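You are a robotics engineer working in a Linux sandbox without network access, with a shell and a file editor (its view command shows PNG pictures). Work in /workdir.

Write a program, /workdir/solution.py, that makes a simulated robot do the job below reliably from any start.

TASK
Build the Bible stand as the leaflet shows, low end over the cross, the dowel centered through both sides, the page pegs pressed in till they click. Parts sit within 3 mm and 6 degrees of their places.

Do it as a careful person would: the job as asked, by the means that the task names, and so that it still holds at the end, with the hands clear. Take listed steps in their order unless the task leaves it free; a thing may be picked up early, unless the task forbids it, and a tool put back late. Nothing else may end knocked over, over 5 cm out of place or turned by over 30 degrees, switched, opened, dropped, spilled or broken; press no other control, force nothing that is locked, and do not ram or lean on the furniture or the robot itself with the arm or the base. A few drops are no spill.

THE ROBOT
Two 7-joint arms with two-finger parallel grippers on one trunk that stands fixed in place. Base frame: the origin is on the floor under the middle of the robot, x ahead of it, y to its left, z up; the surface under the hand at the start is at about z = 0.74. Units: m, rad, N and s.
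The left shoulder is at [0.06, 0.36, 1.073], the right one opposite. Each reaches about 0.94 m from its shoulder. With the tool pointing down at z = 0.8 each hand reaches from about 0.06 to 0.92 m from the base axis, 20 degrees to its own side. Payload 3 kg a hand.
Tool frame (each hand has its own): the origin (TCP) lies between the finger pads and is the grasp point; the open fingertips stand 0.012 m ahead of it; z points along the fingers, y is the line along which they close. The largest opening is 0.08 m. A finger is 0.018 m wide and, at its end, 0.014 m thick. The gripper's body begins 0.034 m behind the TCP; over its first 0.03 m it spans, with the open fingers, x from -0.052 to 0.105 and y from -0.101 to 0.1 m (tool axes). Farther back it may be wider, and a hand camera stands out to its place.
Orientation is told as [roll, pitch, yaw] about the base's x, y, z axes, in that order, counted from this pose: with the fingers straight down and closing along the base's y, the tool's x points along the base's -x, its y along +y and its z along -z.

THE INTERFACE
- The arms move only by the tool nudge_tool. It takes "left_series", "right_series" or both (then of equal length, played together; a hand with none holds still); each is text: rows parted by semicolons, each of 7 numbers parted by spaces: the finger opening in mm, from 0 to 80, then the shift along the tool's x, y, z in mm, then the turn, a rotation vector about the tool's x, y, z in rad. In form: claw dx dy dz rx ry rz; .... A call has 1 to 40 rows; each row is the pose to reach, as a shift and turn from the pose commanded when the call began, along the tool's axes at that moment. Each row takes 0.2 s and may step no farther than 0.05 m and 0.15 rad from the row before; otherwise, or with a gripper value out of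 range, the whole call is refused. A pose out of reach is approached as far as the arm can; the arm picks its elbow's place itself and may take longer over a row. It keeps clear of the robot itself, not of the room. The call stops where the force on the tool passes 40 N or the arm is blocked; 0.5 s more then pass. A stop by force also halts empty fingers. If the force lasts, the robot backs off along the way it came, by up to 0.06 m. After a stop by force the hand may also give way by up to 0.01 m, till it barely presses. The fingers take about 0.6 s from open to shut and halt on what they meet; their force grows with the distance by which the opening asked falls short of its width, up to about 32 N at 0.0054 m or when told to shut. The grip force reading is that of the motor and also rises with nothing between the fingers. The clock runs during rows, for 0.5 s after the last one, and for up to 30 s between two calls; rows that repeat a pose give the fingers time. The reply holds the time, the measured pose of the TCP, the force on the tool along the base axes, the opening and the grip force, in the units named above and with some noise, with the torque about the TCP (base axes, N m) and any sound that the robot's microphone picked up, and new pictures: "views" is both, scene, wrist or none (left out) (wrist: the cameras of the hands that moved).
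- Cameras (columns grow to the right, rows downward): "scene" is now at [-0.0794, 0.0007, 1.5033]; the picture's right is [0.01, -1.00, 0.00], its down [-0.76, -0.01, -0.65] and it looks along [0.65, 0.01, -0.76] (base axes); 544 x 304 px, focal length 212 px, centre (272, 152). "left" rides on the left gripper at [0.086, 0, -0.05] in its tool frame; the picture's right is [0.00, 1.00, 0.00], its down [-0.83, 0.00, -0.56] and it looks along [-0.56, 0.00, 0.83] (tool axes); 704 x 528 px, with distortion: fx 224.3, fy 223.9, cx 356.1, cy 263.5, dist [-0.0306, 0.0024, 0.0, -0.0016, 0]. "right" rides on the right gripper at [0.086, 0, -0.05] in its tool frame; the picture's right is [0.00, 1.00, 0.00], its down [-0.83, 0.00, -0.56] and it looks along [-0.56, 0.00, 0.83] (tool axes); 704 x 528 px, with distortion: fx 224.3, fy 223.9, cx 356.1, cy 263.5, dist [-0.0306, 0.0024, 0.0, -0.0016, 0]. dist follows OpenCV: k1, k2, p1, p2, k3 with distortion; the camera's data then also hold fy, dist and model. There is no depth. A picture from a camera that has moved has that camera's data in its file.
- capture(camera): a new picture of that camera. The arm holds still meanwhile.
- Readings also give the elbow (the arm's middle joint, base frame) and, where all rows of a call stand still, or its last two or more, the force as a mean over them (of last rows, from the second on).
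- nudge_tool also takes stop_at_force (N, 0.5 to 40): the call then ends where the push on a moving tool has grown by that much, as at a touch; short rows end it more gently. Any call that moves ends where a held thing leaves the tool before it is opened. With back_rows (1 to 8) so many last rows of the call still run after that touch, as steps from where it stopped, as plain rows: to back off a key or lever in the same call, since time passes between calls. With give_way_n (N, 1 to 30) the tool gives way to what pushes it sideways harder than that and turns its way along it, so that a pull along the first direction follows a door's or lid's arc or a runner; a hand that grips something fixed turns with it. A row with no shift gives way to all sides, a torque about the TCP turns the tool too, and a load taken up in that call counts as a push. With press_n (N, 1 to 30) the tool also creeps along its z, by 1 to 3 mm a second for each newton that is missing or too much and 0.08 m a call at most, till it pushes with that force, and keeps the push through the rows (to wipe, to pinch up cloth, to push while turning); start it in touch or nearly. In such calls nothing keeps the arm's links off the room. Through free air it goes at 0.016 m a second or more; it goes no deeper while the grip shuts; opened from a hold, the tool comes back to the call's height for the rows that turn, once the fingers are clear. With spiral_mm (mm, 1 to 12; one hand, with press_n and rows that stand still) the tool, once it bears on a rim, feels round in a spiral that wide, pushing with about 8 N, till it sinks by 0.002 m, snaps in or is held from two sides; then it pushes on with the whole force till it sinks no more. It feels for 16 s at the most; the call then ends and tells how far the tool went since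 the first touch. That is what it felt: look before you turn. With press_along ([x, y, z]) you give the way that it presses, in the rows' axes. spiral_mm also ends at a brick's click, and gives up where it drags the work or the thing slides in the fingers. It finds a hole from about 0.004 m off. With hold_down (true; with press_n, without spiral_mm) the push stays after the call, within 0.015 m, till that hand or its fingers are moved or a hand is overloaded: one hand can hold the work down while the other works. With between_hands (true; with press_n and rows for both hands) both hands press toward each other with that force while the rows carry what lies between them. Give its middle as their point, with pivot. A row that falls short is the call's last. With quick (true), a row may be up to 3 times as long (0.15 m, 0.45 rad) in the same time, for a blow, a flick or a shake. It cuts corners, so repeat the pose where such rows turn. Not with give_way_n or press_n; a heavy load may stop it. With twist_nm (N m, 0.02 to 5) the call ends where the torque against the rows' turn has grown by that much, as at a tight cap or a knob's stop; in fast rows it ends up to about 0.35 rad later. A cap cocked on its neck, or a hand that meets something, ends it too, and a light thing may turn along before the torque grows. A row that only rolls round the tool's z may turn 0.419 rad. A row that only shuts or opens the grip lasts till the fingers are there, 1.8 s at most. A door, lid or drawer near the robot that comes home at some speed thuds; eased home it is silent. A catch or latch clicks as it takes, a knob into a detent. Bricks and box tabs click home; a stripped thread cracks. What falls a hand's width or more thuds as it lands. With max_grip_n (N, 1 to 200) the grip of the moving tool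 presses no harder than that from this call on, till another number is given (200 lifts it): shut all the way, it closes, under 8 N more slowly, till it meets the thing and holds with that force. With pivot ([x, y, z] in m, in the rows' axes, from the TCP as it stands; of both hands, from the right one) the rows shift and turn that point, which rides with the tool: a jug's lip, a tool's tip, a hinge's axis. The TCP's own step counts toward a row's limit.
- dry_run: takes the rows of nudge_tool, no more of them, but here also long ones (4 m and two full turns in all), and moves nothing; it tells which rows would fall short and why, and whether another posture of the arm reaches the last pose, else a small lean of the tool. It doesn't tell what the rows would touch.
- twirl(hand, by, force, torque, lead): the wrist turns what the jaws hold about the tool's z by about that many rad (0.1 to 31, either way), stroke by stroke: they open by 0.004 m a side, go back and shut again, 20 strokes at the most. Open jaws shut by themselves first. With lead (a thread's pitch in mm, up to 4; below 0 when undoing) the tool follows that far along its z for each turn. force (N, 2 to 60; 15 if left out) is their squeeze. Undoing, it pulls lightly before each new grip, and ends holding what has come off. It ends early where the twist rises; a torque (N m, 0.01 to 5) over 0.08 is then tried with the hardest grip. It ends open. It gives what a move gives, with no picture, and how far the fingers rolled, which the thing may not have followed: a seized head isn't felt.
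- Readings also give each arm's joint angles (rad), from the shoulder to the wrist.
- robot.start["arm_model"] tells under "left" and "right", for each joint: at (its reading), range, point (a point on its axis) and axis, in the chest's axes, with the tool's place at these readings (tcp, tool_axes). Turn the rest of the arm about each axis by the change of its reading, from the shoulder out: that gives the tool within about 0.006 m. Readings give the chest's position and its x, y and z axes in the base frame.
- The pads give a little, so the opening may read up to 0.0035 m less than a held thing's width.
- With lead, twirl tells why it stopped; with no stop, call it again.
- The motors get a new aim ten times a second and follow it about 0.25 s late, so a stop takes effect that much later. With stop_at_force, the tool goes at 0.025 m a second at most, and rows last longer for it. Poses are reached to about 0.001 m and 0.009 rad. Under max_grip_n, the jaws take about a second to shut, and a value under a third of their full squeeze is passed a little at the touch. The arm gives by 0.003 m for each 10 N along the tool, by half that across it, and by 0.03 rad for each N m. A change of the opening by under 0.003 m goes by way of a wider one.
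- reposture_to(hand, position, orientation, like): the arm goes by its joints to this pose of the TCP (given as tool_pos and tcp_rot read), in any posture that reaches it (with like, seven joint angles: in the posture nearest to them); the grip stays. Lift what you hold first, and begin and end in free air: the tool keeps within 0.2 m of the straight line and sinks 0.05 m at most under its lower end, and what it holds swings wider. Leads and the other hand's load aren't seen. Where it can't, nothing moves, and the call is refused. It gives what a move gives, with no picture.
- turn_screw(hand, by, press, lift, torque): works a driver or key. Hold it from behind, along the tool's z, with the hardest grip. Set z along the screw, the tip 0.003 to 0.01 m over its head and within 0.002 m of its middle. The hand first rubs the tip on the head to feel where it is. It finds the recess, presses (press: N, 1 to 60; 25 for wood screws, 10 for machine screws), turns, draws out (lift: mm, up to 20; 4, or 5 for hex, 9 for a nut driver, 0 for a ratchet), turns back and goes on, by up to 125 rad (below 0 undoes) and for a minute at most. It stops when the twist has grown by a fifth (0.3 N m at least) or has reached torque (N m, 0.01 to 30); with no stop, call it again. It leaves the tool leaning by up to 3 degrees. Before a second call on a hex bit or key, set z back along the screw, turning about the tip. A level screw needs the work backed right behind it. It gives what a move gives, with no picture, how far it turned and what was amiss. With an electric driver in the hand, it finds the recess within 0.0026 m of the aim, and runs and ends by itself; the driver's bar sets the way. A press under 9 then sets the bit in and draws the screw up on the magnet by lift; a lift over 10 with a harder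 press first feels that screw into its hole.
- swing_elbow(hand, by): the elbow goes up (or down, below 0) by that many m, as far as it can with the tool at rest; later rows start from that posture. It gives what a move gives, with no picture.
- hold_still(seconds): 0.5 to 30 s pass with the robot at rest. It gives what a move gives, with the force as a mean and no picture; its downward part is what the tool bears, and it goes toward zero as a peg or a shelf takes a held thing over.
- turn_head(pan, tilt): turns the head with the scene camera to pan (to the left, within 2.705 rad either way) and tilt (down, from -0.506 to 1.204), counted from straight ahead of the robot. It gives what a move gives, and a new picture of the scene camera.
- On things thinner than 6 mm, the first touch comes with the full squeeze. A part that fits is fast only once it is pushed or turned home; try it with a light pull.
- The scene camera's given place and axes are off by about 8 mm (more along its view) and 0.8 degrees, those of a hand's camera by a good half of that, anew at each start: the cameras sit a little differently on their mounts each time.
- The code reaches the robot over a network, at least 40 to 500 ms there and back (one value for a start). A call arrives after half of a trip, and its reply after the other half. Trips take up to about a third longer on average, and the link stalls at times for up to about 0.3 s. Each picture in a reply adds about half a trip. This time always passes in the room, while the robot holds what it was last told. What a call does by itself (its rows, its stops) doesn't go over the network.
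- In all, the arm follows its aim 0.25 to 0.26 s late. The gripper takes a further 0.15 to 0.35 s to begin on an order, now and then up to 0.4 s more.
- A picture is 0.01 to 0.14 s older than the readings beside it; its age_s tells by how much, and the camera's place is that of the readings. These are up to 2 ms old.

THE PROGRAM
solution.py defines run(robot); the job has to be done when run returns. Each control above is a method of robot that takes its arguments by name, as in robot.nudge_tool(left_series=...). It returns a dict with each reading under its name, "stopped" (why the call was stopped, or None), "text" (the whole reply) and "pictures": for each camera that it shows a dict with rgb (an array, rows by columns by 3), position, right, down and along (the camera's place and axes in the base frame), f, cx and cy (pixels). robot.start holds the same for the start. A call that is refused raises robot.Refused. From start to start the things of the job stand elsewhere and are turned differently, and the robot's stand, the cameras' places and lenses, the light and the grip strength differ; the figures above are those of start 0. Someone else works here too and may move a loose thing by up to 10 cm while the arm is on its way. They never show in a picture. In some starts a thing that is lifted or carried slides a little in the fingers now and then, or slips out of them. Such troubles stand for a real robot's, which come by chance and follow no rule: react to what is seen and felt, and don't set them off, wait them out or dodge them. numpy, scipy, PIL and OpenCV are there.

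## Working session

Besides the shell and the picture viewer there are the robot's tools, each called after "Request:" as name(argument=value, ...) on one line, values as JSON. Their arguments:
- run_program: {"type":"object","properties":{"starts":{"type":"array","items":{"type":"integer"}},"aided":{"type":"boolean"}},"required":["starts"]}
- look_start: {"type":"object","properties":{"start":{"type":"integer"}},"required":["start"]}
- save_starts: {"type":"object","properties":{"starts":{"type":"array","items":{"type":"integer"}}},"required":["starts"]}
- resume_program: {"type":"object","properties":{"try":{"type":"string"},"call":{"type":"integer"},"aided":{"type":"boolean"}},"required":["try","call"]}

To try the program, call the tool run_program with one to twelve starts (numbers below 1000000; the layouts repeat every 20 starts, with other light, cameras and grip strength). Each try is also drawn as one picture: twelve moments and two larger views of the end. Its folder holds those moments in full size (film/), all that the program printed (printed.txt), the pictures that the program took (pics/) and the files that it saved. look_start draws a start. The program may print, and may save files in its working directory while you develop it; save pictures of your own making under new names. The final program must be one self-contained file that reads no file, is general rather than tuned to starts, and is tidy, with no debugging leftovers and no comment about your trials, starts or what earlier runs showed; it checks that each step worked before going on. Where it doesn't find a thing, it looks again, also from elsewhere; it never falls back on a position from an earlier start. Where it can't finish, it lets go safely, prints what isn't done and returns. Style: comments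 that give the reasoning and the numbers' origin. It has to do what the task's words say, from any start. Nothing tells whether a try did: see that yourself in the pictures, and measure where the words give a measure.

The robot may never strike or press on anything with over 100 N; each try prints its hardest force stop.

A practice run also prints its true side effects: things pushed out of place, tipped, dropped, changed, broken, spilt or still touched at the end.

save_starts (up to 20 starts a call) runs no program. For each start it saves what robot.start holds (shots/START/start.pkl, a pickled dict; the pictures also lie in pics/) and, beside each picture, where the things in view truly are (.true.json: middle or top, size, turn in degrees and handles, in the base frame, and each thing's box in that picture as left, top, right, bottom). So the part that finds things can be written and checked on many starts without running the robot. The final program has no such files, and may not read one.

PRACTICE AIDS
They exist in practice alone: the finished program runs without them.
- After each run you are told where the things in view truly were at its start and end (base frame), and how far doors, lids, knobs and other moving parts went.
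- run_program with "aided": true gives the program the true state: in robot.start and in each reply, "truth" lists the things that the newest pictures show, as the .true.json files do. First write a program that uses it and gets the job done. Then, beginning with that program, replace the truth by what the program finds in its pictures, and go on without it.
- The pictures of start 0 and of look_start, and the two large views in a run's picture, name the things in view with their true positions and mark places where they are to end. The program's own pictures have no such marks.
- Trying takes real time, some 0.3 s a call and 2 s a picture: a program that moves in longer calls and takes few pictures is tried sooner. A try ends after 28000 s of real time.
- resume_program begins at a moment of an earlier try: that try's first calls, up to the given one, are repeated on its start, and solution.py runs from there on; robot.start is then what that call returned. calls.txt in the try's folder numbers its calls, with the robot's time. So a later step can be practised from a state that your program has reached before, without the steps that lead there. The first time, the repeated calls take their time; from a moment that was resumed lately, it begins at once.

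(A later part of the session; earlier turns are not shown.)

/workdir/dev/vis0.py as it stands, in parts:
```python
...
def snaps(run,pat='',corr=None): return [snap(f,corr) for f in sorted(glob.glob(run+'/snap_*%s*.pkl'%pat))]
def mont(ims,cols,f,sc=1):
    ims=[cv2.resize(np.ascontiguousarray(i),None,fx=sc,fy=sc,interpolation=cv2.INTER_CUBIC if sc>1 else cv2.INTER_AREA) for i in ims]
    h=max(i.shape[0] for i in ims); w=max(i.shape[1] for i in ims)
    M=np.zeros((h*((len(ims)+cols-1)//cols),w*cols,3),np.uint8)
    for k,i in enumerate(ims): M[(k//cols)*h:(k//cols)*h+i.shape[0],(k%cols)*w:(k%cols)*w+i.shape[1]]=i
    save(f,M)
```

```bash
cd /workdir && cat dev/e4.py && cut -c1-150 runs/006_start0/printed.txt | head -70; ls runs/003_start0 runs/003_start0/pics | head -60
```

```text
def run(robot):
    b=Bot(robot); h='left'
    b.move(h,[.55,.15,.92],R0)
    def seq(name,rows):
        p0,Q0=b.pose(h); out=[]; tot=np.zeros(6)
        for r in rows:
            b.last=robot.nudge_tool(left_series='; '.join('80 '+' '.join('%.5f'%v for v in q) for q in np.atleast_2d(r)),views='none'); tot+=np.atleast_2d(r)[-1]
            p,Q=b.pose(h); out.append(np.r_[tot*[1,1,1,1e3,1e3,1e3],Q0.T@(p-p0)*1000,1000*Rot.from_matrix(Q0.T@Q).as_rotvec()])
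        print(name)
        for o in out: print('   cmd',' '.join('%5.1f'%v for v in o[:6]),' got',' '.join('%5.1f'%v for v in o[6:]))
    e=np.eye(6)
    seq('zero',[e[0]*0]*4)
    seq('x',[e[0]*.2]*14+[e[0]*-.2]*14)
    seq('rz',[e[5]*.002]*12+[e[5]*-.002]*12)
    seq('z',[e[2]*2.3]*8+[e[2]*-2.3]*8)
    seq('cycle',[A([e[0]*20,e[0]*0,e[0]*0]),A([e[1]*20,e[0]*0,e[0]*0]),A([e[2]*20,e[0]*0,e[0]*0]),A([e[0]*-20,e[0]*0,e[0]*0]),A([e[3]*.1,e[0]*0,e[0]*0]),A([e[3]*-.1,e[0]*0,e[0]*0])])
move left [0.55 0.15 0.92] err [ 1.1 -2.5  1.7] [0.    0.    0.002] F [0.5, -0.3, 0.2] w 0.0802 0.1 t 1.9  
zero
   cmd   0.0   0.0   0.0   0.0   0.0   0.0  got   0.1   0.0   0.0   0.0   0.0   0.0
   cmd   0.0   0.0   0.0   0.0   0.0   0.0  got   0.1   0.0   0.0   0.0   0.0   0.0
   cmd   0.0   0.0   0.0   0.0   0.0   0.0  got   0.1   0.0   0.0   0.0   0.0   0.0
   cmd   0.0   0.0   0.0   0.0   0.0   0.0  got   0.1   0.0   0.0   0.0   0.0   0.0
x
   cmd   0.2   0.0   0.0   0.0   0.0   0.0  got   0.5   0.8   0.4  -0.0  -2.0   0.0
   cmd   0.4   0.0   0.0   0.0   0.0   0.0  got   0.7   0.5   0.6   0.0   0.0   2.0
   cmd   0.6   0.0   0.0   0.0   0.0   0.0  got   0.6   1.6   1.6   0.0   0.0   2.0
   cmd   0.8   0.0   0.0   0.0   0.0   0.0  got   0.6   1.5   1.5   0.0   0.0   2.0
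   cmd   1.0   0.0   0.0   0.0   0.0   0.0  got   1.9   1.3   1.3   0.0   0.0   2.0
   cmd   1.2   0.0   0.0   0.0   0.0   0.0  got   1.8   1.4   1.4   0.0   0.0   0.0
   cmd   1.4   0.0   0.0   0.0   0.0   0.0  got   1.7   2.5   1.6   0.0   0.0   0.0
   cmd   1.6   0.0   0.0   0.0   0.0   0.0  got   1.7   2.4   1.6   0.0   0.0   2.0
   cmd   1.8   0.0   0.0   0.0   0.0   0.0  got   2.6   2.4   1.5   0.0   0.0   0.0
   cmd   2.0   0.0   0.0   0.0   0.0   0.0  got   3.3   2.5   2.1   0.0   0.0   0.0
   cmd   2.2   0.0   0.0   0.0   0.0   0.0  got   2.4   2.4   1.5   0.0   0.0   2.0
   cmd   2.4   0.0   0.0   0.0   0.0   0.0  got   3.3   2.3   1.7   0.0   0.0   2.0
   cmd   2.6   0.0   0.0   0.0   0.0   0.0  got   3.2   2.3   1.7   0.0   0.0   2.0
   cmd   2.8   0.0   0.0   0.0   0.0   0.0  got   3.2   2.3   1.7   0.0   0.0   2.0
   cmd   2.6   0.0   0.0   0.0   0.0   0.0  got   3.2   2.3   1.7   0.0   0.0   2.0
   cmd   2.4   0.0   0.0   0.0   0.0   0.0  got   3.2   2.4   1.7   0.0   0.0   0.0
   cmd   2.2   0.0   0.0   0.0   0.0   0.0  got   3.2   2.4   1.7   0.0   0.0   0.0
   cmd   2.0   0.0   0.0   0.0   0.0   0.0  got   3.2   2.4   1.7   0.0   0.0   0.0
   cmd   1.8   0.0   0.0   0.0   0.0   0.0  got   3.2   2.4   1.7   0.0   0.0   2.0
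   cmd   1.6   0.0   0.0   0.0   0.0   0.0  got   2.2   2.5   1.5   0.0   0.0   2.0
   cmd   1.4   0.0   0.0   0.0   0.0   0.0  got   2.3   2.4   1.6   0.0   0.0   2.0
   cmd   1.2   0.0   0.0   0.0   0.0   0.0  got   2.3   2.4   1.6   0.0   0.0   2.0
   cmd   1.0   0.0   0.0   0.0   0.0   0.0  got   2.3   2.4   1.6   0.0   0.0   0.0
   cmd   0.8   0.0   0.0   0.0   0.0   0.0  got   1.0   2.6   0.6   0.0   0.0   2.0
   cmd   0.6   0.0   0.0   0.0   0.0   0.0  got   1.7   2.4   0.9   0.0   0.0   0.0
   cmd   0.4   0.0   0.0   0.0   0.0   0.0  got   1.7   2.4   0.8   0.0   0.0   0.0
   cmd   0.2   0.0   0.0   0.0   0.0   0.0  got   0.7   2.5   0.9   0.0   0.0   2.0
   cmd   0.0   0.0   0.0   0.0   0.0   0.0  got   0.7   2.4   0.9   0.0   0.0   2.0
rz
   cmd   0.0   0.0   0.0   0.0   0.0   2.0  got   0.0   0.0   0.0   0.0   0.0   0.0
   cmd   0.0   0.0   0.0   0.0   0.0   4.0  got   0.0   0.0   0.5   0.0   0.0   9.0
   cmd   0.0   0.0   0.0   0.0   0.0   6.0  got  -0.1  -0.1   0.3   0.0   0.0   9.0
   cmd   0.0   0.0   0.0   0.0   0.0   8.0  got  -0.1  -0.1   0.4   0.0   0.0   7.0
   cmd   0.0   0.0   0.0   0.0   0.0  10.0  got  -0.1  -0.1   0.4   0.0   0.0   7.0
   cmd   0.0   0.0   0.0   0.0   0.0  12.0  got  -0.1  -0.1   0.4   0.0   0.0   7.0
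   cmd   0.0   0.0   0.0   0.0   0.0  14.0  got  -0.1   0.0   0.4   0.0   0.0  16.0
   cmd   0.0   0.0   0.0   0.0   0.0  16.0  got  -0.1  -0.1   0.4   0.0   0.0  17.0
   cmd   0.0   0.0   0.0   0.0   0.0  18.0  got  -0.1  -0.1   0.3   0.0   0.0  16.0
   cmd   0.0   0.0   0.0   0.0   0.0  20.0  got  -0.3  -0.2   1.5   0.0   0.0  17.0
   cmd   0.0   0.0   0.0   0.0   0.0  22.0  got  -0.3  -0.1   1.4   0.0   0.0  26.0
   cmd   0.0   0.0   0.0   0.0   0.0  24.0  got  -0.2   0.1   0.3   0.0   0.0  24.0
   cmd   0.0   0.0   0.0   0.0   0.0  22.0  got  -0.2   0.1   0.4   0.0   0.0  24.0
   cmd   0.0   0.0   0.0   0.0   0.0  20.0  got   0.9  -0.1   0.3   0.0   0.0  24.0
   cmd   0.0   0.0   0.0   0.0   0.0  18.0  got   0.9  -0.2   0.2   0.0   0.0  17.0
   cmd   0.0   0.0   0.0   0.0   0.0  16.0  got   0.9  -0.1   0.2   0.0   0.0  17.0
   cmd   0.0   0.0   0.0   0.0   0.0  14.0  got   0.9  -0.1   0.2   0.0   0.0  17.0
   cmd   0.0   0.0   0.0   0.0   0.0  12.0  got   0.3  -0.1  -0.4   0.0   0.0  16.0
   cmd   0.0   0.0   0.0   0.0   0.0  10.0  got   0.4  -0.3  -0.4   0.0   0.0   9.0
   cmd   0.0   0.0   0.0   0.0   0.0   8.0  got   0.6  -0.4   0.6   0.0   0.0   9.0
   cmd   0.0   0.0   0.0   0.0   0.0   6.0  got   0.7  -0.4   0.5   0.0   0.0   9.0
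   cmd   0.0   0.0   0.0   0.0   0.0   4.0  got   0.7  -0.4   0.5   0.0   0.0   9.0
   cmd   0.0   0.0   0.0   0.0   0.0   2.0  got   0.7  -0.4   0.5   0.0   0.0   9.0
   cmd   0.0   0.0   0.0   0.0   0.0   0.0  got   0.7  -0.4   0.5   0.0   0.0  -2.0
z
   cmd   0.0   0.0   2.3   0.0   0.0   0.0  got  -0.3   0.2   2.3   0.0   0.0   2.0
   cmd   0.0   0.0   4.6   0.0   0.0   0.0  got  -0.3   0.3   4.8   0.0   0.0   2.0
   cmd   0.0   0.0   6.9   0.0   0.0   0.0  got  -0.2   0.1   6.9   0.0   0.0   2.0
   cmd   0.0   0.0   9.2   0.0   0.0   0.0  got  -0.5   0.1   9.3   0.0   0.0   2.0
   cmd   0.0   0.0  11.5   0.0   0.0   0.0  got  -0.3  -0.1  11.5   0.0   0.0   2.0
   cmd   0.0   0.0  13.8   0.0   0.0   0.0  got  -0.4   1.1  14.9   0.0   0.0   0.0
   cmd   0.0   0.0  16.1   0.0   0.0   0.0  got  -0.2   1.0  17.0   0.0   0.0   2.0
   cmd   0.0   0.0  18.4   0.0   0.0   0.0  got  -0.4   0.6  19.5   0.0   0.0   2.0
   cmd   0.0   0.0  16.1   0.0   0.0   0.0  got  -0.6   0.6  16.9   0.0   0.0   2.0
runs/003_start0:
calls.txt
film
film.png
pics
printed.txt
snap_001_leaf.pkl
snap_002_leaf.pkl
snap_003_leaf.pkl
snap_004_plinth.pkl
snap_005_plinth.pkl
snap_006_rails.pkl
snap_007_rails.pkl
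snap_008_rails.pkl
snap_009_dowel.pkl
snap_010_sides.pkl
snap_011_sides.pkl
snap_012_sides.pkl
solution.py

runs/003_start0/pics:
000_left.json
000_left.png
000_right.json
000_right.png
000_scene.json
000_scene.png
003_left.json
003_left.png
006_left.json
006_left.png
008_left.json
008_left.png
010_left.json
010_left.png
013_left.json
013_left.png
015_left.json
015_left.png
018_left.json
018_left.png
020_left.json
020_left.png
024_right.json
024_right.png
026_right.json
026_right.png
029_right.json
029_right.png
031_right.json
031_right.png
```

```bash
cd /workdir && cut -c1-150 runs/006_start0/printed.txt | tail -22; cut -c1-170 runs/004_start0/printed.txt | head -70
```

```text
   cmd   0.0   0.0   4.6   0.0   0.0   0.0  got  -0.3   0.3   4.8   0.0   0.0   2.0
   cmd   0.0   0.0   6.9   0.0   0.0   0.0  got  -0.2   0.1   6.9   0.0   0.0   2.0
   cmd   0.0   0.0   9.2   0.0   0.0   0.0  got  -0.5   0.1   9.3   0.0   0.0   2.0
   cmd   0.0   0.0  11.5   0.0   0.0   0.0  got  -0.3  -0.1  11.5   0.0   0.0   2.0
   cmd   0.0   0.0  13.8   0.0   0.0   0.0  got  -0.4   1.1  14.9   0.0   0.0   0.0
   cmd   0.0   0.0  16.1   0.0   0.0   0.0  got  -0.2   1.0  17.0   0.0   0.0   2.0
   cmd   0.0   0.0  18.4   0.0   0.0   0.0  got  -0.4   0.6  19.5   0.0   0.0   2.0
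   cmd   0.0   0.0  16.1   0.0   0.0   0.0  got  -0.6   0.6  16.9   0.0   0.0   2.0
   cmd   0.0   0.0  13.8   0.0   0.0   0.0  got  -0.5   0.5  14.4   0.0   0.0   2.0
   cmd   0.0   0.0  11.5   0.0   0.0   0.0  got  -0.5  -0.8  12.1   0.0   0.0   2.0
   cmd   0.0   0.0   9.2   0.0   0.0   0.0  got  -0.4   0.4   9.2   0.0   0.0   0.0
   cmd   0.0   0.0   6.9   0.0   0.0   0.0  got  -1.6   0.4   6.8   0.0   0.0   0.0
   cmd   0.0   0.0   4.6   0.0   0.0   0.0  got  -1.6   0.1   4.5   0.0   0.0   2.0
   cmd   0.0   0.0   2.3   0.0   0.0   0.0  got  -0.4   0.1   2.4   0.0   0.0   2.0
   cmd   0.0   0.0   0.0   0.0   0.0   0.0  got  -0.5   0.1   0.2   0.0   0.0   2.0
cycle
   cmd   0.0   0.0   0.0   0.0   0.0   0.0  got  -0.8   0.3  -0.7   0.0   0.0   0.0
   cmd   0.0   0.0   0.0   0.0   0.0   0.0  got   1.1   0.7   0.0   0.0   0.0   0.0
   cmd   0.0   0.0   0.0   0.0   0.0   0.0  got  -0.1   0.4  -2.2   0.0   0.0   0.0
   cmd   0.0   0.0   0.0   0.0   0.0   0.0  got   0.5  -0.5  -0.9   0.0  -2.0   0.0
   cmd   0.0   0.0   0.0   0.0   0.0   0.0  got   0.2   0.2  -0.7   4.0   0.0   0.0
   cmd   0.0   0.0   0.0   0.0   0.0   0.0  got   0.6   0.0   0.0   2.0   2.0  -2.0
move left [0.45 0.35 1.08] err [ 1.3 -2.5  1.6] [0. 0. 0.] F [0.5, -0.2, 0.3] w 0.0802 0.1 t 1.9  
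move right [ 0.6158 -0.007   0.8971] err [-0.9  0.5 -1. ] [-0.003 -0.    -0.001] F [0.5, -0.5, 0.1] w 0.08 0.1 t 4.4  
move right [ 0.5985 -0.0442  0.9203] err [-0.4  0.1  0.5] [-0.002 -0.003 -0.003] F [0.2, 0.9, 0.7] w 0.08 0.0 t 7.6  
move right [0.5828 0.0145 0.9203] err [ 0.3 -0.2  0.4] [ 0.001  0.001 -0.001] F [0.5, -0.1, -0.3] w 0.08 0.1 t 11.7  
move right [6.20e-01 8.00e-04 8.97e-01] err [-0.6 -0.2  0.1] [0.001 0.    0.001] F [-0.3, -0.5, 0.1] w 0.08 0.0 t 16.5  
move right [ 0.5 -0.2  1. ] err [ 0.1 -1.3 -0.5] [ 0.002 -0.001  0.   ] F [0.7, 0.1, -0.1] w 0.0221 0.1 t 20.6  
move right [ 0.5308 -0.1635  0.8724] err [ 0.9 -1.   0.1] [ 0.001  0.002 -0.   ] F [-0.5, 0.0, -1.2] w 0.0221 0.2 t 23.5  
move right [ 0.5608 -0.1561  0.821 ] err [-0.1  1.2 -0.3] [ 0.001  0.002 -0.   ] F [0.3, -0.1, -0.4] w 0.0221 0.1 t 27.4  
move right [ 0.5608 -0.1561  0.821 ] err [-0.2  1.  -0.3] [-0.     0.002 -0.   ] F [-0.2, -0.8, 0.3] w 0.0086 32.1 t 29.8  
move right [ 0.5608 -0.1561  0.831 ] err [0.4 0.1 1.1] [ 0.001  0.002 -0.   ] F [0.0, 0.6, -0.6] w 0.0086 32.0 t 31.9  
move right [ 0.5608 -0.1561  0.951 ] err [-0.8 -0.1  0.9] [0.001 0.002 0.001] F [-0.2, -0.3, -0.2] w 0.0086 31.9 t 33.6  
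move right [ 0.5  -0.1   0.98] err [-0.6  1.4  0.3] [0.002 0.    0.001] F [-0.2, -0.3, -0.9] w 0.0086 31.6 t 35.6  
move left [ 0.5    -0.0046  1.0201] err [1.6 9.3 1.9] [ 0.002  0.005 -0.027] F [-4.3, 25.4, 5.7] w 0.0802 0.2 t 39.6  
move left [0.5    0.0602 1.0219] err [-1.3 -8.4 -2.8] [ 0.003 -0.006  0.027] F [0.1, -0.1, 0.1] w 0.0802 0.1 t 41.4  
move left [0.5    0.0535 0.9797] err [-1.2 -1.7  1.6] [-0.002 -0.002 -0.001] F [-0.4, -0.2, -0.3] w 0.0802 0.1 t 43.5  
move left [0.45   0.1057 1.0911] err [-2.5 -0.4  1.2] [-0.003 -0.003  0.001] F [0.2, 0.3, -0.4] w 0.0802 0.1 t 45.7  
move left [0.45 0.35 1.08] err [-2.5 -1.1  0.5] [ 0.     0.    -0.002] F [0.3, -0.6, 0.1] w 0.0802 0.0 t 49.9  
move right [ 0.5 -0.1  1. ] err [ 0.4 -0.1 -0.3] [ 0.002  0.002 -0.005] F [0.5, -0.6, -1.5] w 0.0086 31.7 t 53.6  
move left [0.5    0.1356 1.0938] err [-1.5 -1.8  0.9] [-0.008  0.001  0.   ] F [-0.3, 0.3, -0.2] w 0.0802 0.0 t 57.5  
move left [0.45 0.35 1.08] err [-0.9 -0.5 -1. ] [-0.005 -0.002 -0.   ] F [0.9, 0.5, 0.3] w 0.0802 0.1 t 61.8  
move right [ 0.5608 -0.1561  0.921 ] err [-0.2  0.2 -0.3] [ 0.002 -0.001  0.006] F [-1.8, 0.4, 0.4] w 0.0086 31.8 t 65.2  
move right [ 0.5608 -0.1561  0.841 ] err [-0.6  1.   0.7] [ 0.001 -0.002 -0.003] F [-0.3, 0.4, -0.5] w 0.0086 31.5 t 66.7  
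move right [ 0.5608 -0.1561  0.821 ] err [-0.7  0.9  0.6] [ 0.001 -0.002 -0.003] F [0.3, -0.5, 0.0] w 0.0086 32.0 t 68.8  
move right [ 0.5608 -0.1561  0.821 ] err [-0.7  0.9  0.6] [ 0.001 -0.002 -0.003] F [0.3, 0.2, 0.2] w 0.0218 0.1 t 70.5  
move right [ 0.5308 -0.1561  0.971 ] err [-1.4 -0.3  0.8] [ 0.001 -0.002 -0.003] F [-0.1, -0.8, 0.2] w 0.0218 0.1 t 72.5  
move right [ 0.45 -0.35  1.08] err [-1.3 -1.8 -1.3] [ 0.002 -0.002  0.   ] F [-0.6, 0.4, -0.8] w 0.0798 0.0 t 74.8  
move left [ 0.6158 -0.007   0.8971] err [-1.3 -2.   0.5] [-0.003  0.005 -0.001] F [-0.8, 0.2, -0.5] w 0.0802 0.0 t 78.1  
move left [0.5985 0.0302 0.9203] err [-2.6 -2.4  1. ] [-0.005  0.001 -0.005] F [0.0, -0.2, -0.2] w 0.0802 0.0 t 81.3  
move left [ 0.5828 -0.0285  0.9203] err [-1.7 -1.8  1.8] [-0.001  0.001 -0.002] F [-0.4, -0.3, 0.8] w 0.0802 0.1 t 85.3  
move left [ 0.62   -0.0148  0.897 ] err [-2.4 -1.5  1. ] [-0.006  0.003 -0.002] F [-1.1, 0.2, 0.4] w 0.0802 0.0 t 90.2  
move left [0.602 0.19  0.919] err [-1.5 -1.9  0.9] [-0.005 -0.002 -0.006] F [-0.1, 1.0, 0.9] w 0.0198 0.0 t 94.2  
move left [0.602 0.19  0.809] err [-0.3 -2.5  1.2] [-0.005 -0.002 -0.007] F [0.1, 0.2, 0.6] w 0.0198 0.0 t 95.9  
move left [0.602 0.19  0.769] err [-1.5 -1.8  1.5] [-0.005 -0.002 -0.007] F [0.2, 1.2, 0.7] w 0.0198 0.0 t 99.0  
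move left [0.602 0.19  0.769] err [-1.6 -1.7  1.5] [-0.005 -0.002 -0.002] F [1.1, 0.5, 0.1] w 0.0085 31.7 t 101.4  
move left [0.602 0.19  0.779] err [-1.7 -2.   0.5] [-0.005 -0.002  0.   ] F [-0.2, 0.1, 0.2] w 0.0085 31.2 t 103.1  
move left [0.602 0.19  0.929] err [-1.5 -0.8  0.5] [-0.005 -0.002 -0.002] F [-0.9, -0.9, -0.5] w 0.0085 31.9 t 105.0  
move left [0.5  0.1  0.98] err [-1.1 -2.6 -1.1] [-0.003  0.    -0.002] F [0.0, -0.5, 0.3] w 0.0085 32.2 t 107.3  
move right [0.5    0.0337 1.0189] err [  4.1 -10.4   7.7] [ 0.06  -0.004 -0.011] F [0.2, -29.7, 11.9] w 0.0798 0.1 t 111.2  
move right [ 0.5    -0.0161  0.9932] err [-3.2  9.3 -5.1] [-0.063  0.     0.014] F [-0.1, 0.3, 0.0] w 0.0798 0.0 t 113.0  
move right [ 0.45 -0.35  1.08] err [-3.   0.  -0.6] [0.003 0.001 0.001] F [-0.3, 0.1, 0.1] w 0.0798 0.0 t 117.5  
move left [0.602 0.19  0.919] err [-1.6 -1.5 -0.3] [-0.002  0.    -0.004] F [0.8, 0.9, -0.3] w 0.0085 32.0 t 119.5  
move left [0.602 0.19  0.789] err [-1.1 -2.4 -0.7] [-0.003  0.002 -0.004] F [-0.3, 0.2, -1.0] w 0.0085 32.1 t 121.4  
move left [0.602 0.19  0.769] err [-1.4 -3.1  9.3] [-0.004  0.    -0.006] F [0.7, -0.8, 0.6] w 0.0085 32.2 t 123.0 stopped in row 5 (left hand): the force on the tool cha
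move left [0.6006 0.1869 0.7783] err [0.  0.1 0.1] [0. 0. 0.] F [-0.5, -0.3, -0.8] w 0.0202 0.1 t 124.9  
move left [0.6006 0.1869 0.9283] err [0.6 0.5 0.3] [ 0.001 -0.     0.002] F [1.0, 1.3, -0.9] w 0.0202 0.0 t 126.8  
move left [0.604 0.292 0.94 ] err [-2.2  1.7  2.1] [-0.002  0.     0.001] F [0.5, 0.5, -0.5] w 0.0202 0.0 t 128.6  
move left [0.604 0.292 0.83 ] err [-2.6  0.3  0.5] [-0.002  0.     0.001] F [-0.7, 0.3, 0.0] w 0.0202 0.1 t 130.3  
move left [0.604 0.292 0.79 ] err [-1.3  1.7  0.6] [-0.002  0.     0.001] F [0.3, 0.5, 0.5] w 0.0202 0.1 t 133.3  
move left [0.604 0.292 0.79 ] err [-1.2  1.5  0.3] [-0.003  0.     0.001] F [0.0, -1.4, 0.2] w 0.0117 31.7 t 135.7  
move left [0.604 0.292 0.8  ] err [-0.4  1.2  0.8] [-0.002  0.     0.001] F [0.9, 0.3, -0.7] w 0.0117 32.4 t 137.4  
move left [0.604 0.292 0.95 ] err [-1.9  1.   1.3] [-0.002  0.     0.001] F [0.0, 0.5, -0.8] w 0.0117 31.6 t 139.4  
move left [0.5  0.1  0.98] err [0.3 0.3 2.6] [-0.002  0.002  0.005] F [0.0, 0.3, -0.5] w 0.0117 32.1 t 142.1  
move right [0.5    0.0337 1.0189] err [  1.  -10.3   6.3] [ 0.065 -0.003 -0.018] F [1.4, -30.3, 11.8] w 0.0798 0.1 t 146.1  
move right [ 0.5    -0.0161  0.9932] err [-4.5  8.7 -4.5] [-0.066  0.004  0.019] F [0.1, -0.4, -0.3] w 0.0798 0.1 t 147.9  
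move right [ 0.45 -0.35  1.08] err [ 0.7 -0.5 -0.8] [ 0.007 -0.    -0.002] F [-0.3, -1.1, -0.2] w 0.0798 0.1 t 152.3  
move left [0.604 0.292 0.94 ] err [0.2 3.4 0.6] [-0.004  0.     0.008] F [1.3, -0.9, -1.4] w 0.0117 31.7 t 154.7  
move left [0.604 0.292 0.81 ] err [ 0.7  2.4 -0.2] [-0.004  0.     0.008] F [0.4, -1.2, -1.0] w 0.0117 31.7 t 156.6  
move left [0.604 0.292 0.79 ] err [-0.3  1.2  0.6] [-0.003  0.     0.001] F [-0.4, -0.3, -1.0] w 0.0117 32.0 t 158.7  
move left [0.604 0.292 0.79 ] err [-0.2  1.2  0.6] [-0.003  0.     0.001] F [0.4, 0.5, -0.6] w 0.0199 0.1 t 161.0  
move left [0.604 0.292 0.94 ] err [-1.7  1.3  1.8] [-0.003  0.     0.001] F [1.0, 0.5, 0.3] w 0.0199 0.1 t 162.9  
move left [0.442 0.129 0.916] err [ 0.3  0.6 -2.1] [ 0.004 -0.002  0.007] F [-0.7, 0.9, 0.6] w 0.0397 0.1 t 165.2  
move left [0.442 0.129 0.806] err [ 1.3  0.1 -1.5] [0.004 0.    0.007] F [0.1, 0.0, -0.1] w 0.0397 0.0 t 167.0  
move left [0.442 0.129 0.766] err [ 0.8 -0.6 -0.9] [ 0.004 -0.002  0.007] F [-0.7, 0.9, 0.0] w 0.0397 0.0 t 170.0  
move left [0.442 0.129 0.766] err [ 0.8 -0.6 -1. ] [ 0.004 -0.002  0.007] F [-0.8, -0.1, -0.3] w 0.0106 32.5 t 172.4  
move left [0.442 0.129 0.916] err [-0.4  0.8 -1.4] [0.    0.    0.005] F [-0.3, -0.4, 0.8] w 0.0106 32.7 t 174.3  
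move left [0.5  0.1  0.98] err [ 0.5 -0.1 -0.5] [0.004 0.003 0.002] F [-0.7, 0.0, -0.6] w 0.0106 32.4 t 178.6  
move right [0.5    0.0337 1.0089] err [-0.4  0.3  0.6] [-0.001  0.006  0.   ] F [0.0, -0.5, 0.1] w 0.0798 0.0 t 182.5  
move right [0.5    0.0462 0.9984] err [ 0.2 -1.1 -0.2] [0.002 0.002 0.001] F [-0.3, 0.5, 0.3] w 0.0798 0.2 t 184.4  
```

```bash
cd /workdir && python3 -c "
import sys; sys.path.insert(0,'dev')
from vis0 import *
S=snaps('runs/003_start0','leaf')
mont([s.rgb[::-1,::-1] for s in S[:2]],2,'dev/a.png',1.3)
"
```

```text
(no output)
```

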